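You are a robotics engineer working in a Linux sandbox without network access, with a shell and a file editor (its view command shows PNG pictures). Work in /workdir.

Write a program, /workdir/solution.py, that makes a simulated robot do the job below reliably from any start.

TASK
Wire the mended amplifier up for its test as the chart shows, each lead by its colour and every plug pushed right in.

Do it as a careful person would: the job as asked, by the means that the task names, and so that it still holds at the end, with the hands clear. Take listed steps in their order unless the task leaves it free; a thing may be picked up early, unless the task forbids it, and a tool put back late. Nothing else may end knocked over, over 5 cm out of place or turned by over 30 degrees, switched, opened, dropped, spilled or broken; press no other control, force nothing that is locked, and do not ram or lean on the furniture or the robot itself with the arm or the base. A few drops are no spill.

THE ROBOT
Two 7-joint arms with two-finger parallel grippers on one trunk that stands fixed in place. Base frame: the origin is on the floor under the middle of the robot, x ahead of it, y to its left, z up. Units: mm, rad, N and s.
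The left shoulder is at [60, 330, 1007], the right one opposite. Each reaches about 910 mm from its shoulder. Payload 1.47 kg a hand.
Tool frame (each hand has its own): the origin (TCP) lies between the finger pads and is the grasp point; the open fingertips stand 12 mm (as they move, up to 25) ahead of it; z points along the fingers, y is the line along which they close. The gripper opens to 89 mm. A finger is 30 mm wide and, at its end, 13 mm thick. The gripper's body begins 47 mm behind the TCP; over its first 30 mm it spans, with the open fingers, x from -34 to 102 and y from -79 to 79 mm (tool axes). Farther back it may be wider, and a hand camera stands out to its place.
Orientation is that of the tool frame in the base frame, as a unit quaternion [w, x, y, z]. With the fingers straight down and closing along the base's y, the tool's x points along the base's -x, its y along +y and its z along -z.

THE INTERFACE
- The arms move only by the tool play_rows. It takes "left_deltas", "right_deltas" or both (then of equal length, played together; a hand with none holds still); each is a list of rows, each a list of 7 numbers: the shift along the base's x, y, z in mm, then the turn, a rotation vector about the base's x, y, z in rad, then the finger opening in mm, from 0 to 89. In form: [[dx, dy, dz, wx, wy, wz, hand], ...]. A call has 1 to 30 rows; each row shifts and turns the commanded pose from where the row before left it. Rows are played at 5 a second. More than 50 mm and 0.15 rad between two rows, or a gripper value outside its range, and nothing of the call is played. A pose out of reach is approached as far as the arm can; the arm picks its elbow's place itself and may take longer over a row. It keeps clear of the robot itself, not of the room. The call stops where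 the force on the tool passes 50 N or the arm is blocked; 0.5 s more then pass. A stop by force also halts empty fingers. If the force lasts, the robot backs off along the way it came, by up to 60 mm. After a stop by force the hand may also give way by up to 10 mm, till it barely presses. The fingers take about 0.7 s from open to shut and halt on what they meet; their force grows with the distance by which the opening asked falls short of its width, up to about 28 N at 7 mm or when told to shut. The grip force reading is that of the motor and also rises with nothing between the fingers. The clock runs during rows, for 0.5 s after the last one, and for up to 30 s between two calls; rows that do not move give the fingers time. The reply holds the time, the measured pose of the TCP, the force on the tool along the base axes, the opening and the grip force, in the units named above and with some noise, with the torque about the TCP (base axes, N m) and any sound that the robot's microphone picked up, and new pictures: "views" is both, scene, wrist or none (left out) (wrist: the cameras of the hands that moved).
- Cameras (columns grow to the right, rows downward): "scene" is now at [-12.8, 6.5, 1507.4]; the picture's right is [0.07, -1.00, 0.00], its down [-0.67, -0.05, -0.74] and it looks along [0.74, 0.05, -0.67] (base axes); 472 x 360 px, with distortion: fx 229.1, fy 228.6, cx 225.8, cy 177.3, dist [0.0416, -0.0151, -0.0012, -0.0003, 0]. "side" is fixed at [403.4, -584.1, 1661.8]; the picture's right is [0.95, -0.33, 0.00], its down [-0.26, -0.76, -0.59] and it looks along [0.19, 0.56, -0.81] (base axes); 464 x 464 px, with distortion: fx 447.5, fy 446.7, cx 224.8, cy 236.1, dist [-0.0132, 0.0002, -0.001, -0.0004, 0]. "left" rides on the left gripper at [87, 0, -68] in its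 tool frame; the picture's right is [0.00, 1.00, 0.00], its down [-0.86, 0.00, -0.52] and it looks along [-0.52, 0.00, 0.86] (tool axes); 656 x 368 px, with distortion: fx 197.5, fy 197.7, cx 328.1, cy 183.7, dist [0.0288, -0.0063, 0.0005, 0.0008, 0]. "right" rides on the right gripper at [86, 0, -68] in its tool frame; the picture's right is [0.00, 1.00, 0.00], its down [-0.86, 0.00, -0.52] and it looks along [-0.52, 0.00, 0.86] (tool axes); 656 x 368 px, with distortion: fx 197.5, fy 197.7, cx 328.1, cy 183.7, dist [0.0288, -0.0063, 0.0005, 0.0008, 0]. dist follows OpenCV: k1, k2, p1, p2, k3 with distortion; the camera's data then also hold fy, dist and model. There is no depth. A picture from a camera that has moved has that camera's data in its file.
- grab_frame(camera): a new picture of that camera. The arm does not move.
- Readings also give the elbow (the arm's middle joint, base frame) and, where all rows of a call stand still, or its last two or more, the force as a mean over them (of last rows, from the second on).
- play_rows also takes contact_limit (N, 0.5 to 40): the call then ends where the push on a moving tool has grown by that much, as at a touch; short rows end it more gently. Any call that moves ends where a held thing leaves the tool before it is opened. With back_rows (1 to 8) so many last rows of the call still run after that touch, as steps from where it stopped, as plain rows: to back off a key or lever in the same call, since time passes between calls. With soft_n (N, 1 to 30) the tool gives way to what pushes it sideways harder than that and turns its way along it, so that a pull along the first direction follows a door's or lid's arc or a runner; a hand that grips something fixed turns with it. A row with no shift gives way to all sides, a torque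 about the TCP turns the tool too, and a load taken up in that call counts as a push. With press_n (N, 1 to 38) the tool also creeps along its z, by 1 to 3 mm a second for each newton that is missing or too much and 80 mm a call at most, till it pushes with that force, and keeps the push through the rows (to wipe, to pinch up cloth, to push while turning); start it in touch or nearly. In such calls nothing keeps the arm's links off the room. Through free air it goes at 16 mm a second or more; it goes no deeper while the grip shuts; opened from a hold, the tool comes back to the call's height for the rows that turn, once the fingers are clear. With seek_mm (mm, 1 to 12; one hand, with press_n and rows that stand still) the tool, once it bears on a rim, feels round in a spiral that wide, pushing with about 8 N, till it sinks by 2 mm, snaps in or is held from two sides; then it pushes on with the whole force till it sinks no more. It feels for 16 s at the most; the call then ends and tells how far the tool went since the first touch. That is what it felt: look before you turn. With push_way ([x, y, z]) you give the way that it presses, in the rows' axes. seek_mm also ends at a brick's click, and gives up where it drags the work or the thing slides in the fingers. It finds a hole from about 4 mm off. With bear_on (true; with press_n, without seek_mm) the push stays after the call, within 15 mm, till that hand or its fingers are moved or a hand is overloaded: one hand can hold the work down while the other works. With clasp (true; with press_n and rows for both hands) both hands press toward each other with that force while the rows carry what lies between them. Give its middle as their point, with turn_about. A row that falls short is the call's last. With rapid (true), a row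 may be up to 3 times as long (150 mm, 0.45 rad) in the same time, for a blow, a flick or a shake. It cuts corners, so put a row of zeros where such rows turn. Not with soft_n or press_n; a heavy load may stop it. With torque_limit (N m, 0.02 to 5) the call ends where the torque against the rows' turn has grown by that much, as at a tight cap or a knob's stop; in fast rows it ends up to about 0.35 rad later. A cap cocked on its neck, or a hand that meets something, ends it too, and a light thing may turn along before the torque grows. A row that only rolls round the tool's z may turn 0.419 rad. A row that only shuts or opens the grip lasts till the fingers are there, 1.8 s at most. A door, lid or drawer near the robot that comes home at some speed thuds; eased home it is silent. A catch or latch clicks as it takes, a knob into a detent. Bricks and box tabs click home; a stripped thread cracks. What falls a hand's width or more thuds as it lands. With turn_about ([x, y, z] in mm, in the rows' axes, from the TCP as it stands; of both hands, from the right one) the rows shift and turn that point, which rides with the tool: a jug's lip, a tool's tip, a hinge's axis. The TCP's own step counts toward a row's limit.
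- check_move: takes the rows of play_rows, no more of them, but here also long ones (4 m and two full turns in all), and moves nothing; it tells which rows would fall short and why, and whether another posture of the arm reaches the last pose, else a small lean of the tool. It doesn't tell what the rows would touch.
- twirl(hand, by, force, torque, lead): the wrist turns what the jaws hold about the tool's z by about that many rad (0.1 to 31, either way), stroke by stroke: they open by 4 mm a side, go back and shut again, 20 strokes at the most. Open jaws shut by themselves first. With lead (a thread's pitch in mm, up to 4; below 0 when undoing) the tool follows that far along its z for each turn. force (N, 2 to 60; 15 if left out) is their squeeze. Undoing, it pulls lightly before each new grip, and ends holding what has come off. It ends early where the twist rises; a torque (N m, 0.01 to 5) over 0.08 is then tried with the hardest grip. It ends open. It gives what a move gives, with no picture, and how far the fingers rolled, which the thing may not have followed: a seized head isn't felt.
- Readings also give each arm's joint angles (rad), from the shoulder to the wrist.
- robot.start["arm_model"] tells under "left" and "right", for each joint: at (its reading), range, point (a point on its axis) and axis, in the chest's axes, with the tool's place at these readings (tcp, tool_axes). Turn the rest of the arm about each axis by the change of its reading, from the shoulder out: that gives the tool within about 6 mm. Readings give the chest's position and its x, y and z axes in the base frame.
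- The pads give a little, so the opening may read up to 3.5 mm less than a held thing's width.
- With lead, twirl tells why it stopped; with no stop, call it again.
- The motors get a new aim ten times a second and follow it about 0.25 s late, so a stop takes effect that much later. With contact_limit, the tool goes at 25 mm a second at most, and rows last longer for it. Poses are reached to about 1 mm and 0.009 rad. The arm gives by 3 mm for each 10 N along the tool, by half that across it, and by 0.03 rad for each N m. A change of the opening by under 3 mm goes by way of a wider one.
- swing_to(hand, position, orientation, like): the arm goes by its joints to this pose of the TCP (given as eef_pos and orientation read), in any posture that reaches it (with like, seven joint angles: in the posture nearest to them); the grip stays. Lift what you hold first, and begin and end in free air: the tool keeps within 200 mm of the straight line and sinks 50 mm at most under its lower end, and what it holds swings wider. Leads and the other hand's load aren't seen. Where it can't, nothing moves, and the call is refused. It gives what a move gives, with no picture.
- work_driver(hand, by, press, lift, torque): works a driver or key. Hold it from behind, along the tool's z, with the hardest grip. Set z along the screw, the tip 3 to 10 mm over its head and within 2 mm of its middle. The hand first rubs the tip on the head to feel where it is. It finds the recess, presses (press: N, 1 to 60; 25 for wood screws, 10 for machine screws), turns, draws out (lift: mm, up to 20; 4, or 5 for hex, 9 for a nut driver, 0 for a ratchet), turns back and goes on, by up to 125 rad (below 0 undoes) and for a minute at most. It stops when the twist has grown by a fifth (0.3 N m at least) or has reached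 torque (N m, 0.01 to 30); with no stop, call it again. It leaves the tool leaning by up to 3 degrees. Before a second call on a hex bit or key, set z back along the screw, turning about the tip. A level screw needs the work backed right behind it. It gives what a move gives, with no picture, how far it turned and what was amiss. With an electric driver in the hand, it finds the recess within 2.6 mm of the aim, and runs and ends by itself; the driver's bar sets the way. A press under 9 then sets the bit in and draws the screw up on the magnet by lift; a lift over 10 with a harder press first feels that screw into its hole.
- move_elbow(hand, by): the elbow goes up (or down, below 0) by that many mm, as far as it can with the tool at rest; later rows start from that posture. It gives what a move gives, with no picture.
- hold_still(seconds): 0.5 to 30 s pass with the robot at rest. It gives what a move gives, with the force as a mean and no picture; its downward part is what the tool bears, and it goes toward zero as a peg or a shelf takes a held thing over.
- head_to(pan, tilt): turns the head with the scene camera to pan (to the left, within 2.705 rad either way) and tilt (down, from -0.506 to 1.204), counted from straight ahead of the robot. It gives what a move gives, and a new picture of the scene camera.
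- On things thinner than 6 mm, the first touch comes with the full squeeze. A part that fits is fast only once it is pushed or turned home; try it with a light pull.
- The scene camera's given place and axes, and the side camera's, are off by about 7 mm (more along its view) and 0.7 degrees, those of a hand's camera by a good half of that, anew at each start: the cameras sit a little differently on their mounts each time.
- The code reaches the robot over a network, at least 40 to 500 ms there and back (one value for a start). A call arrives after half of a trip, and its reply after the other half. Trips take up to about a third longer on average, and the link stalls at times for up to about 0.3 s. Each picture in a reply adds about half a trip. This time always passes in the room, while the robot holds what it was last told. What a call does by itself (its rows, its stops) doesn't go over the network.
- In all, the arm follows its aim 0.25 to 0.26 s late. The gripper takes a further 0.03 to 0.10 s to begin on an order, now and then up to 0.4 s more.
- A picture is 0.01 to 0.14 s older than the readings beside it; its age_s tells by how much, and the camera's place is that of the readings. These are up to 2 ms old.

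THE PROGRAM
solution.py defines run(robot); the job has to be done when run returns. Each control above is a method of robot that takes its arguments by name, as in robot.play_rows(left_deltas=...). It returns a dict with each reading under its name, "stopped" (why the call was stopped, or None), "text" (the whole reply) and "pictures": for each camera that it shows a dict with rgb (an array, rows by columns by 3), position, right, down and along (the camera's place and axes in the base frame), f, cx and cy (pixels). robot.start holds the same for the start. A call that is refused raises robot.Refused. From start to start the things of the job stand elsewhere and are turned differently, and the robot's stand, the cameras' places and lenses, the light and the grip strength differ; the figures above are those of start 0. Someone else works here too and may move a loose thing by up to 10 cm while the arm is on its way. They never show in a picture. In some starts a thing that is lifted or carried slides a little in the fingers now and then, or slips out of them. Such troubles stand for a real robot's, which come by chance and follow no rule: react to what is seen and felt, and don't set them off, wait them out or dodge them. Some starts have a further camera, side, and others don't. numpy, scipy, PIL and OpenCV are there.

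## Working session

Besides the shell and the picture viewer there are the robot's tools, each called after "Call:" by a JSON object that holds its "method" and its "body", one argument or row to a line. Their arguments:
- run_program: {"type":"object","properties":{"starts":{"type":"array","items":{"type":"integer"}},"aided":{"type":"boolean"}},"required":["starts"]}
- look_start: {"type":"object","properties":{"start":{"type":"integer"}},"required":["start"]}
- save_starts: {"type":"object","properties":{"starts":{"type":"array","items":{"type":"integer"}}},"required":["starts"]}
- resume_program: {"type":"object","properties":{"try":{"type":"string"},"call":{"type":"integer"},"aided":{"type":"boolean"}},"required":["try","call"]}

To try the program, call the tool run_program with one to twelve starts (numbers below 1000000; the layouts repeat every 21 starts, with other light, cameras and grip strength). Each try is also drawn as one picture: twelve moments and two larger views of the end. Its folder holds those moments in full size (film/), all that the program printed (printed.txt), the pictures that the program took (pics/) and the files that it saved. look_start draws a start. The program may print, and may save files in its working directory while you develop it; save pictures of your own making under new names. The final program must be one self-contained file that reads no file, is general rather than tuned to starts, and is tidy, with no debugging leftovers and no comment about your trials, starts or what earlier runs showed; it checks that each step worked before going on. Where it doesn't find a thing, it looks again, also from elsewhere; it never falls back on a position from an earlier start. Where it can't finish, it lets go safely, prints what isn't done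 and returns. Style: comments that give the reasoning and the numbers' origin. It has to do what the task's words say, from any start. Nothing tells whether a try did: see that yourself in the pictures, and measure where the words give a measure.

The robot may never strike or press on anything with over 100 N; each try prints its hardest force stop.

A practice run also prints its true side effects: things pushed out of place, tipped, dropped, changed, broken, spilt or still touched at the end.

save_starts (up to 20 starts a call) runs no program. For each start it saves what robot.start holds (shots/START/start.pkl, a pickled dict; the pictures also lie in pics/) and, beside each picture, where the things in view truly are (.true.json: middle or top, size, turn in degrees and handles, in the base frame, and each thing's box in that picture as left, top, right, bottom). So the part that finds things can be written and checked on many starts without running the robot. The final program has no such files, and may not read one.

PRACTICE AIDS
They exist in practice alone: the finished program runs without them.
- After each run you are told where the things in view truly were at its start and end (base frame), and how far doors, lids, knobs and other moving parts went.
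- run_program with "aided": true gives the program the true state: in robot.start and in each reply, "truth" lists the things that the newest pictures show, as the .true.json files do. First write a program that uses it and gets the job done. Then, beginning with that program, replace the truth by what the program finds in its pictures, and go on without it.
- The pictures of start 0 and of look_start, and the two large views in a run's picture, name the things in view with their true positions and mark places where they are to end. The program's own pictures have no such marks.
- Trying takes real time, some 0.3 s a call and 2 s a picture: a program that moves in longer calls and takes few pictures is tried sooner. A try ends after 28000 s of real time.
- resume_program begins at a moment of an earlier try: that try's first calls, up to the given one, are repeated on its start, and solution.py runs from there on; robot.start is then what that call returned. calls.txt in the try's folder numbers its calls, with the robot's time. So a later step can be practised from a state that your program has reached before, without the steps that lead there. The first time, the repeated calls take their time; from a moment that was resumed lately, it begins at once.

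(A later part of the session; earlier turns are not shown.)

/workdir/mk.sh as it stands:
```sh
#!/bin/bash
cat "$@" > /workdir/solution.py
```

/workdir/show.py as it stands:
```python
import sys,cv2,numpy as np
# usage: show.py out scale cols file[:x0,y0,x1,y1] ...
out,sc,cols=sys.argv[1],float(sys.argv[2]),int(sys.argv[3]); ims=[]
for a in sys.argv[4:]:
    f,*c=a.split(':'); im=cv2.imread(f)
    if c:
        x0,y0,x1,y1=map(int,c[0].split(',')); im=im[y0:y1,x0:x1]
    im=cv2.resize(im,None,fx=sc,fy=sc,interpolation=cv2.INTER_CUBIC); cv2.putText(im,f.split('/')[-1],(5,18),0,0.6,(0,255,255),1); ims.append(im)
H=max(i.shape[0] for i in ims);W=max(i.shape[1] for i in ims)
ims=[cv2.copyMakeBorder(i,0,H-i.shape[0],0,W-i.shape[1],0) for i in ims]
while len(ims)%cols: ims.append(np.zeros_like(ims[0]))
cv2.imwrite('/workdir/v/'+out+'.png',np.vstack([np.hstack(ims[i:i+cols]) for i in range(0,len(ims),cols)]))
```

View /workdir/v/a.png

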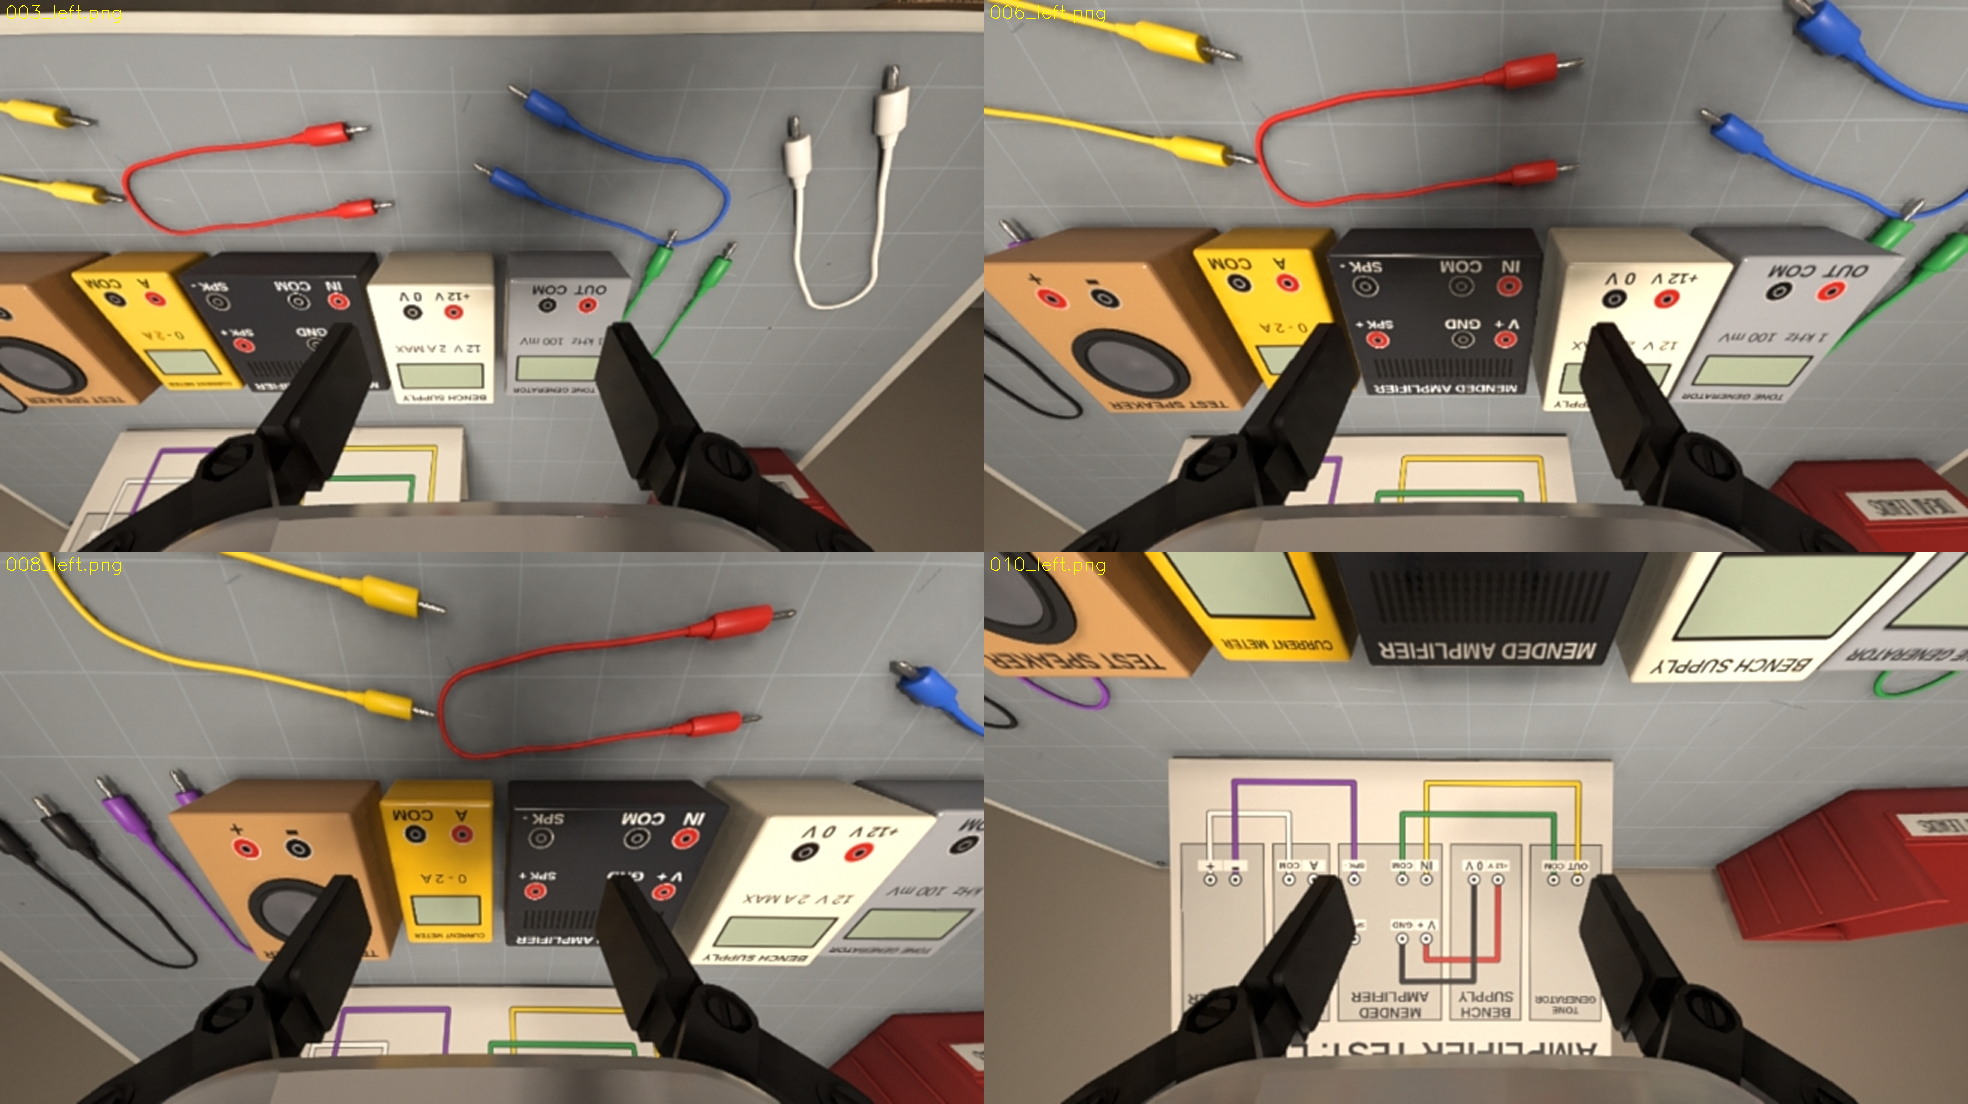

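View /workdir/v/b.png

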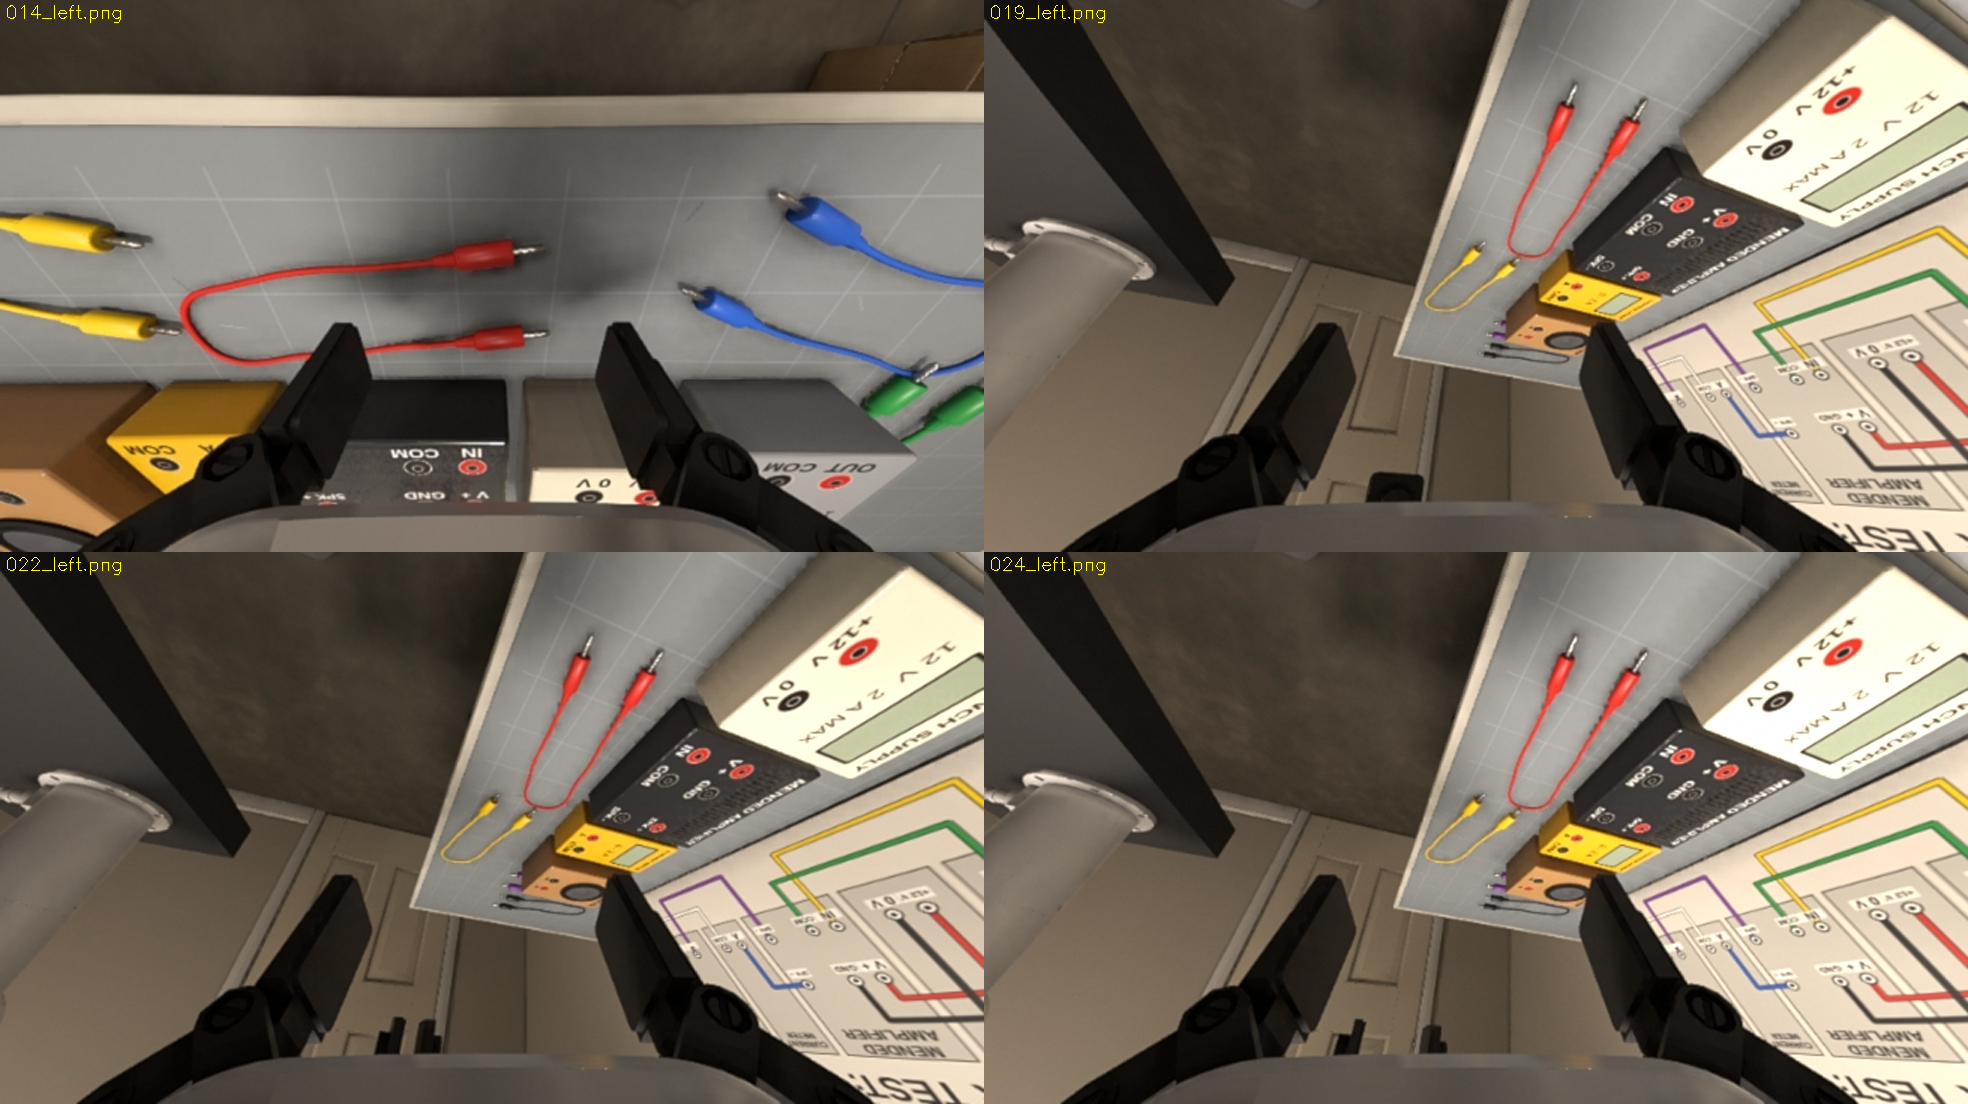

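```bash
cd /workdir; cat > geo.py <<'E'
import numpy as np, cv2, json, pickle
def load(path):
    c=json.load(open(path.replace('.png','.json')))
    c={k:(np.array(v) if isinstance(v,list) else v) for k,v in c.items()}
    c['rgb']=cv2.imread(path)[:,:,::-1].copy(); return c
def KD(c): return np.array([[c['f'],0,c['cx']],[0,c['fy'],c['cy']],[0,0,1.]]),np.array(c['dist'],float)
def Rc(c): return np.array([c['right'],c['down'],c['along']]).T
def ray(c,uv):
    K,D=KD(c); n=cv2.undistortPointsIter(np.array(uv,float).reshape(-1,1,2),K,D,None,None,(3,30,1e-8)).reshape(-1,2)
    d=np.c_[n,np.ones(len(n))]@Rc(c).T; return d/np.linalg.norm(d,axis=1)[:,None]
def proj(c,P):
    K,D=KD(c); X=(np.array(P,float).reshape(-1,3)-c['position'])@Rc(c)
    return cv2.projectPoints(X,np.zeros(3),np.zeros(3),K,D)[0].reshape(-1,2)
def onz(c,uv,z):
    d=ray(c,uv); return c['position']+d*((z-c['position'][2])/d[:,2])[:,None]
def tri(obs):
    A=np.zeros((3,3));b=np.zeros(3)
    for c,uv in obs:
        d=ray(c,uv)[0];M=np.eye(3)-np.outer(d,d);A+=M;b+=M@c['position']
    P=np.linalg.solve(A,b); return P,[np.round(np.linalg.norm(proj(c,P)[0]-uv),2) for c,uv in obs]
def ortho(c,z,x0,x1,y0,y1,s=2):
    X,Y=np.meshgrid(np.arange(x1,x0,-1/s),np.arange(y1,y0,-1/s),indexing='ij')
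    uv=proj(c,np.c_[X.ravel(),Y.ravel(),np.full(X.size,z)]).reshape(*X.shape,2).astype(np.float32)
    return cv2.remap(c['rgb'],uv[...,0],uv[...,1],cv2.INTER_CUBIC)
E
python3 - <<'E'
from geo import *
P='runs/002_start0/pics/'
a,b,c=[load(P+f'{n}_left.png') for n in('003','006','008')]
def m(x,y): return np.array([(x%984+.5)/1.5-.5,(y%552+.5)/1.5-.5])
S={'OUT':[(a,m(588,305)),(b,m(1831,291))],'GCOM':[(a,m(547,305)),(b,m(1779,291)),(c,m(964,844))],
'12':[(a,m(454,312)),(b,m(1666,299)),(c,m(859,852))],'0':[(a,m(413,312)),(b,m(1614,299)),(c,m(805,852))],
'IN':[(a,m(339,301)),(b,m(1509,286)),(c,m(685,838))],'ACOM':[(a,m(298,301)),(b,m(1461,286)),(c,m(637,838))],'S-':[(a,m(217,301)),(b,m(1366,286)),(c,m(541,838))],
'V+':[(b,m(1505,339)),(c,m(664,891))],'S+':[(a,m(243,345)),(b,m(1378,339)),(c,m(535,891))],
'A':[(a,m(155,298)),(b,m(1287,283)),(c,m(462,834))],'MCOM':[(a,m(115,298)),(b,m(1239,283)),(c,m(415,834))],
'-':[(b,m(1104,298)),(c,m(298,848))],'+':[(b,m(1051,298)),(c,m(246,848))]}
for k,o in S.items():
    p,e=tri(o); print(k,np.round(p,1),e)
print('plug',tri([(a,m(325,134)),(b,m(1531,70)),(c,m(740,620))]))
print('tip',tri([(a,m(371,128)),(b,m(1583,63)),(c,m(795,612))]))
im=ortho(b,747.5,520,640,-160,240,4); cv2.imwrite('v/a.png',im[:,:,::-1])
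L=pickle.load(open('runs/002_start0/log.pkl','rb'))
for t,o in L:
    if 'pictures' in o and o['pictures']: print(t,o.get('truth') and [x['name'] for x in o['truth']] if isinstance(o.get('truth'),list) else o.get('truth')); break
print(L[0][1]['text']); print(L[0][1].keys())
E
```

```text
OUT [666.2 241.5 786.7] [np.float64(0.12), np.float64(0.13)]
GCOM [665.5 210.4 787.4] [np.float64(0.32), np.float64(0.25), np.float64(0.65)]
12 [666.1 140.9 795.1] [np.float64(0.3), np.float64(0.42), np.float64(0.61)]
0 [666.2 110.9 795.1] [np.float64(0.17), np.float64(0.24), np.float64(0.38)]
IN [666.4  50.8 780.9] [np.float64(0.18), np.float64(0.22), np.float64(0.44)]
ACOM [665.7  20.6 781.9] [np.float64(0.04), np.float64(0.21), np.float64(0.26)]
S- [665.7 -39.2 782. ] [np.float64(0.39), np.float64(0.56), np.float64(0.22)]
V+ [709.7  50.3 782.1] [np.float64(0.32), np.float64(0.32)]
S+ [710.7 -39.4 781.7] [np.float64(0.32), np.float64(0.47), np.float64(0.17)]
A [665.9 -89.5 777.6] [np.float64(0.3), np.float64(0.45), np.float64(0.14)]
MCOM [ 666.1 -119.7  777.3] [np.float64(0.33), np.float64(0.37), np.float64(0.04)]
- [ 665.7 -184.2  794.1] [np.float64(0.21), np.float64(0.23)]
+ [ 665.6 -213.9  794.2] [np.float64(0.15), np.float64(0.17)]
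plug (array([553.25130415,  58.04453213, 748.08611334]), [np.float64(0.42), np.float64(0.9), np.float64(1.04)])
tip (array([549.9470195 ,  86.99429587, 743.45529332]), [np.float64(0.43), np.float64(1.21), np.float64(1.7)])
a ['red test lead', 'red plug', 'red plug', 'black test lead', 'black plug', 'black plug', 'yellow test lead', 'yellow plug', 'yellow plug', 'green test lead', 'green plug', 'green plug', 'blue test lead', 'blue plug', 'blue plug', 'white test lead']
time_s: 1.6
left_eef_pos: [413.3, 208.0, 1031.4]
left_orientation: [0.0, 0.001, 1.0, 0.0]
left_force: [0.7, 0.7, -0.4]
left_wrist_torque: [0.03, 0.02, -0.01]
left_grip_width: 88.9
left_grasp_force: 0.1
left_joint angles: [0.665, -0.372, -0.283, 2.21, -0.106, 1.292, -2.712]
left_elbow: [23.6, 380.6, 1300.1]
right_eef_pos: [450.5, -401.6, 1039.0]
right_orientation: [0.0, 0.0, 1.0, 0.002]
right_force: [-0.6, 0.5, 0.2]
right_wrist_torque: [0.0, 0.02, 0.0]
right_grip_width: 88.6
right_grasp_force: 0.0
right_joint angles: [1.222, -0.742, -1.033, 2.077, -0.618, 1.515, -2.772]
right_elbow: [42.4, -514.6, 1241.2]
right joints allow a turn about the tool's z of: [6.283, -0.698]
chest position: [-0.2, 0.1, 1006.9]
chest axes: [[1.0, 0.0, 0.0], [0.0, 1.0, -0.0001], [0.0, 0.0001, 1.0]]
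head pan, tilt: [0.072, 0.738]
dict_keys(['stopped', 'text', 'time_s', 'left_eef_pos', 'left_orientation', 'left_force', 'left_wrist_torque', 'left_grip_width', 'left_grasp_force', 'left_joint angles', 'left_elbow', 'right_eef_pos', 'right_orientation', 'right_force', 'right_wrist_torque', 'right_grip_width', 'right_grasp_force', 'right_joint angles', 'right_elbow', "right joints allow a turn about the tool's z of", 'chest position', 'chest axes', 'head pan, tilt', 'truth', 'pictures'])
```

View /workdir/v/a.png

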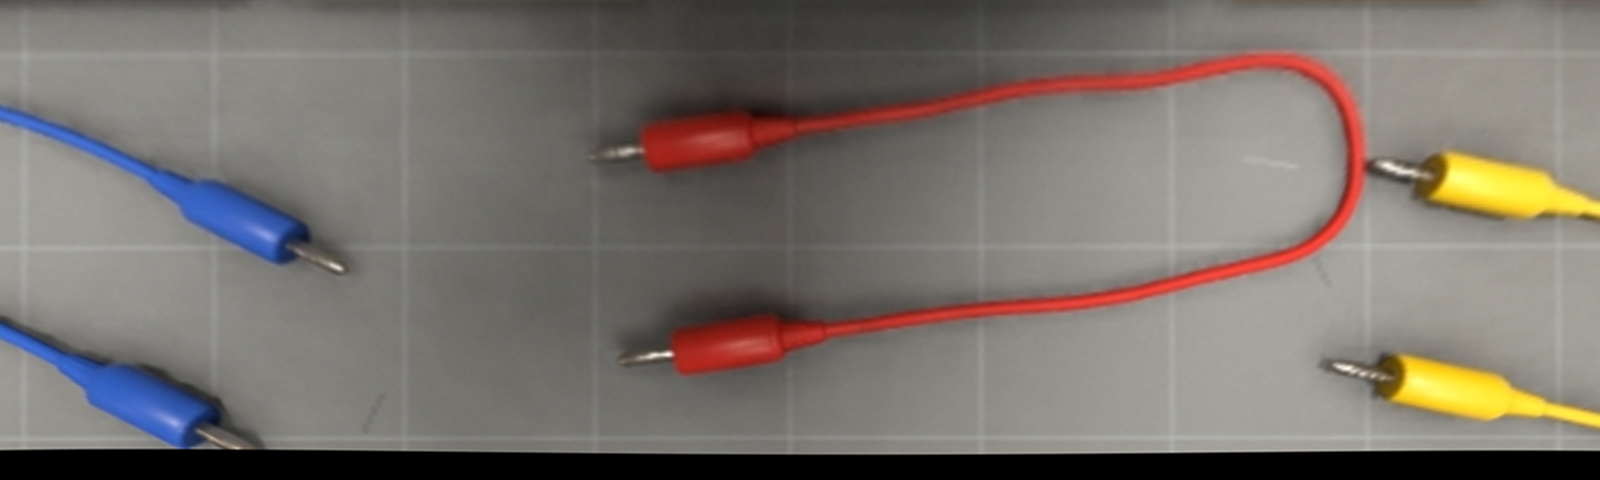

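```bash
cd /workdir; cat > dev.py <<'E'
import numpy as np, pickle, time
from scipy.spatial.transform import Rotation as Rot
np.set_printoptions(precision=2,suppress=True,linewidth=200)
def q2R(q): return Rot.from_quat([q[1],q[2],q[3],q[0]]).as_matrix()
def R2q(R):
    q=Rot.from_matrix(R).as_quat(); return [float(q[3]),float(q[0]),float(q[1]),float(q[2])]
def rot(v): return Rot.from_rotvec(v).as_matrix()
def rv(R): return Rot.from_matrix(R).as_rotvec()
DOWN=np.diag([-1.,1,-1])
def tool(yaw=0,tilt=0):
    "yaw about base z; tilt>0 points fingers forward (camera goes low)"
    return rot([0,0,np.radians(yaw)])@rot([0,-np.radians(tilt),0])@DOWN
class Dev:
    def __init__(s,robot):
        s.r=robot; s.st=robot.start; s.log=[]; s.g={h:robot.start[h+'_grip_width'] for h in('left','right')}
        s.cmd={h:s.pose(h) for h in s.g}
        for h in s.g:
            if robot.start[h+'_grasp_force']>5: s.g[h]=0
    def pose(s,h): return np.array(s.st[h+'_eef_pos']),q2R(s.st[h+'_orientation'])
    def rec(s,o,tag=''):
        s.st=o; s.log.append((tag,o)); return o
    def rep(s,h,o,t):
        pp,RR=s.pose(h); p,R=s.cmd[h]
        print(f"{h} t={o['time_s']} real={time.time()-t:.1f} p={pp} err={np.round(pp-p,1)} aerr={np.degrees(rv(RR@R.T))} F={o[h+'_force']} T={o[h+'_wrist_torque']} w={o[h+'_grip_width']} gf={o[h+'_grasp_force']} q={np.array(o[h+'_joint angles'])}")
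        extra=[l for l in o['text'].split('\n') if not l.startswith(('left_','right_','time_s','chest','head pan','left joints','right joints'))]
        if extra or o['stopped']: print('   >>',o['stopped'],extra)
    def rows(s,h,rows,views=None,**k):
        while rows:
            kk=dict(k)
            if views and len(rows)<=30: kk['views']=views
            t=time.time()
            o=s.rec(s.r.play_rows(**{h+'_deltas':rows[:30]},**kk))
            p,R=s.cmd[h]
            for r in rows[:30]: p=p+r[:3]; R=rot(r[3:6])@R
            s.cmd[h]=p,R; rows=rows[30:]
            s.rep(h,o,t)
            if o['stopped'] or 'press_n' in k: s.cmd[h]=s.pose(h); break
        return o
    def path(s,h,poses,g=None,v=40,w=0.13,pad=0,**k):
        if g is not None: s.g[h]=g
        p0,R0=s.cmd[h]; rows=[]; G=float(min(89,s.g[h]))
        for p,R in poses:
            p=p0 if p is None else np.array(p,float); R=R0 if R is None else R
            dw=rv(R@R0.T); d=p-p0
            n=int(max(1,np.ceil(np.linalg.norm(d)/v),np.ceil(np.linalg.norm(dw)/w)))
            rows+=[[*map(float,d/n),*map(float,dw/n),G]]*n; p0,R0=p,R
        return s.rows(h,rows+[[0,0,0,0,0,0,G]]*pad,**k)
    def move(s,h,p=None,R=None,**k): return s.path(h,[(p,R)],**k)
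    def by(s,h,d,**k): return s.move(h,s.cmd[h][0]+d,**k)
    def pic(s,cam,tag=''):
        t=time.time(); o=s.r.grab_frame(camera=cam); s.log.append((tag,o)); print('pic',cam,tag,round(time.time()-t,1))
        return o['pictures'][cam]
    def save(s): pickle.dump(s.log,open('log.pkl','wb'))
E
cat > e2.py <<'E'
def run(robot):
    d=Dev(robot); L='left';Rr='right'
    th=10; t=np.radians(th); yaw=98.
    a=np.array([np.cos(np.radians(yaw)),np.sin(np.radians(yaw)),0]); c=np.array([557,70,747.5]); F=c+5*a
    at=np.array([-np.cos(t),0,np.sin(t)]); up=np.array([-np.sin(t),0,-np.cos(t)])
    Ft=np.array([15,0,25])+(30*np.cos(t)+2)*at+5.3*up
    R=tool(yaw,th); P=F-R@Ft; print(P,Ft)
    d.move(L,P+[0,0,60],R,g=26); d.move(L,pad=2); d.move(L,pad=2,views='wrist')
    # observer
    d.path(Rr,[([520,-200,950],tool(-90,0)),([600,-130,800],tool(-90,-45))],views='wrist')
    d.move(L,P+[0,0,8]); d.move(L,pad=1,views='wrist')
    d.by(L,[0,0,-14],v=1.5,contact_limit=3)
    d.move(L,pad=2); d.pic(Rr)
    d.move(L,g=0,pad=3,views='wrist')
    d.by(L,[0,0,50],views='wrist'); d.pic(Rr)
    R2=tool(180,-(90-th)); S=np.array([665.8,50.6,782]); P2=S-R2@Ft
    d.path(L,[([600,60,900],tool(180,0)),(P2+[0,0,60],R2)],views='wrist'); d.pic(Rr);d.pic('side')
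    d.move(L,P2+[0,0,22],pad=2,views='wrist'); d.pic(Rr)
    d.save()
E
./mk.sh dev.py e2.py
```

```text
(no output)
```

Call:
{"method": "run_program", "body": {
  "starts": [0],
  "aided": true
}}

```text
start 0: the program ran to its end; ended at 27 s after 17 calls; force stops 0; side effects: rig red lead b is still touched; picture: runs/003_start0/film.png
truly, at the start (base frame, mm): red test lead middle [598.0, -33.0, 745.0]; red plug middle [608.0, 77.0, 748.0], turned -172.0 degrees; red plug middle [557.0, 70.0, 748.0], turned -172.0 degrees; black test lead middle [790.0, -398.0, 745.0]; black plug middle [681.0, -382.0, 748.0], turned -85.0 degrees; black plug middle [685.0, -434.0, 748.0], turned -85.0 degrees; yellow test lead middle [552.0, -221.0, 745.0]; yellow plug middle [599.0, -121.0, 748.0], turned 168.0 degrees; yellow plug middle [548.0, -110.0, 748.0], turned 168.0 degrees; green test lead middle [759.0, 319.0, 745.0]; green plug middle [659.0, 366.0, 748.0], turned -102.0 degrees; green plug middle [648.0, 315.0, 748.0], turned -102.0 degrees; blue test lead middle [602.0, 289.0, 745.0]; blue plug middle [539.0, 201.0, 748.0], turned -26.0 degrees; blue plug middle [586.0, 178.0, 748.0], turned -26.0 degrees; white test lead middle [646.0, 458.0, 745.0]
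truly, at the end (base frame, mm): red test lead middle [650.0, -11.0, 807.0]; red plug middle [618.0, 81.0, 748.0], turned 17.0 degrees; red plug middle [666.0, 50.0, 807.0], turned -90.0 degrees; black test lead middle [790.0, -398.0, 745.0]; black plug middle [681.0, -382.0, 748.0], turned -85.0 degrees; black plug middle [685.0, -434.0, 748.0], turned -85.0 degrees; yellow test lead middle [552.0, -221.0, 745.0]; yellow plug middle [599.0, -121.0, 748.0], turned 168.0 degrees; yellow plug middle [548.0, -110.0, 748.0], turned 168.0 degrees; green test lead middle [759.0, 319.0, 745.0]; green plug middle [659.0, 366.0, 748.0], turned -102.0 degrees; green plug middle [648.0, 315.0, 748.0], turned -102.0 degrees; blue test lead middle [602.0, 289.0, 745.0]; blue plug middle [586.0, 178.0, 748.0], turned -26.0 degrees; white test lead middle [646.0, 458.0, 745.0]; white plug middle [540.0, 425.0, 748.0], turned -59.0 degrees
 q=[ 0.71  0.58 -0.2   1.65 -0.03  1.04 -0.87]
left t=4.7 real=1.0 p=[559.7  54.6 829. ] err=[ 0.5  0.6 -0.4] aerr=[0.08 0.11 0.07] F=[0.4, 0.9, 0.5] T=[0.01, -0.04, -0.04] w=25.7 gf=0.1 q=[ 0.72  0.58 -0.2   1.65 -0.03  1.04 -0.87]
left t=6.0 real=3.8 p=[559.7  54.6 829. ] err=[ 0.5  0.6 -0.4] aerr=[0.08 0.11 0.07] F=[-0.2, -0.3, 0.8] T=[0.0, -0.01, 0.0] w=25.7 gf=0.2 q=[ 0.72  0.58 -0.2   1.65 -0.03  1.04 -0.87]
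right t=10.7 real=4.6 p=[ 599.9 -130.6  801.8] err=[-0.1 -0.6  1.8] aerr=[-0.1  -0.03  0.07] F=[-2.4, 1.3, 3.9] T=[-0.09, -0.21, 0.01] w=89.2 gf=0.0 q=[ 0.59  0.67 -0.58  1.84  1.34  1.18 -2.32]
left t=11.8 real=1.0 p=[560.3  54.4 779.6] err=[1.1 0.4 2.2] aerr=[0.08 0.11 0.07] F=[0.0, 0.0, 1.0] T=[-0.03, 0.02, -0.03] w=25.7 gf=0.1 q=[ 0.73  0.67 -0.21  1.67 -0.01  0.94 -0.88]
left t=12.9 real=2.9 p=[559.5  54.4 778.8] err=[0.3 0.4 1.4] aerr=[0.08 0.11 0.07] F=[0.2, 0.5, 0.5] T=[0.01, -0.02, -0.02] w=25.7 gf=0.0 q=[ 0.73  0.66 -0.21  1.67 -0.01  0.93 -0.88]
left t=15.2 real=1.9 p=[558.7  54.1 769.4] err=[-0.5  0.1  6. ] aerr=[0.08 0.11 0.07] F=[-0.3, 0.5, 0.9] T=[0.0, -0.02, -0.02] w=25.7 gf=0.1 q=[ 0.72  0.68 -0.21  1.68 -0.01  0.92 -0.87]
   >> stopped in row 8 (left hand): the force on the tool changed by as much as was asked; the commanded pose now lies on the row's line, as far along as the tool got ["stopped in row 8 (left hand): the force on the tool changed by as much as was asked; the commanded pose now lies on the row's line, as far along as the tool got"]
left t=16.5 real=1.0 p=[558.7  54.1 769.4] err=[0. 0. 0.] aerr=[0. 0. 0.] F=[-0.1, 0.2, 0.2] T=[-0.03, 0.0, 0.01] w=25.7 gf=0.1 q=[ 0.72  0.68 -0.21  1.68 -0.01  0.92 -0.87]
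pic right  1.3
left t=18.5 real=3.2 p=[558.8  54.1 769.6] err=[0.1 0.  0.2] aerr=[0. 0. 0.] F=[0.4, 0.3, 0.5] T=[0.04, -0.03, 0.0] w=11.3 gf=27.6 q=[ 0.72  0.68 -0.21  1.68 -0.01  0.92 -0.87]
left t=19.8 real=3.0 p=[557.5  54.9 818.2] err=[-1.2  0.8 -1.2] aerr=[ 0.16  0.01 -0.  ] F=[0.1, -0.8, -1.1] T=[-0.01, 0.01, -0.01] w=11.3 gf=28.3 q=[ 0.73  0.59 -0.21  1.66 -0.02  1.01 -0.87]
pic right  1.2
left t=25.3 real=11.8 p=[644.3  50.  862.4] err=[ 0.4 -0.6 -0.7] aerr=[-0.16 -0.02  0.01] F=[0.0, -0.1, 0.7] T=[-0.01, 0.01, 0.01] w=11.3 gf=27.7 q=[ 1.67  1.51 -1.19  2.15  0.42 -0.52  1.18]
pic right  1.4
pic side  1.1
left t=27.0 real=2.9 p=[644.2  50.3 823.1] err=[ 0.3 -0.3 -2. ] aerr=[-0.09  0.14 -0.07] F=[0.6, 0.0, 0.0] T=[-0.02, 0.01, 0.01] w=11.3 gf=28.1 q=[ 1.66  1.62 -1.15  2.1   0.51 -0.51  1.2 ]
pic right  1.2
```

```bash
cd /workdir; P=runs/003_start0/pics; ls $P | grep png; python3 show.py a 1.5 2 $(ls $P/*_left.png | tail -n +2); python3 show.py b 1.5 2 $(ls $P/*_right.png | tail -n +2) $(ls $P/*_side.png | tail -1):0,60,464,428
```

```text
000_left.png
000_right.png
000_scene.png
000_side.png
003_left.png
005_right.png
008_left.png
011_right.png
012_left.png
014_left.png
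015_right.png
016_left.png
018_right.png
019_side.png
020_left.png
021_right.png
```

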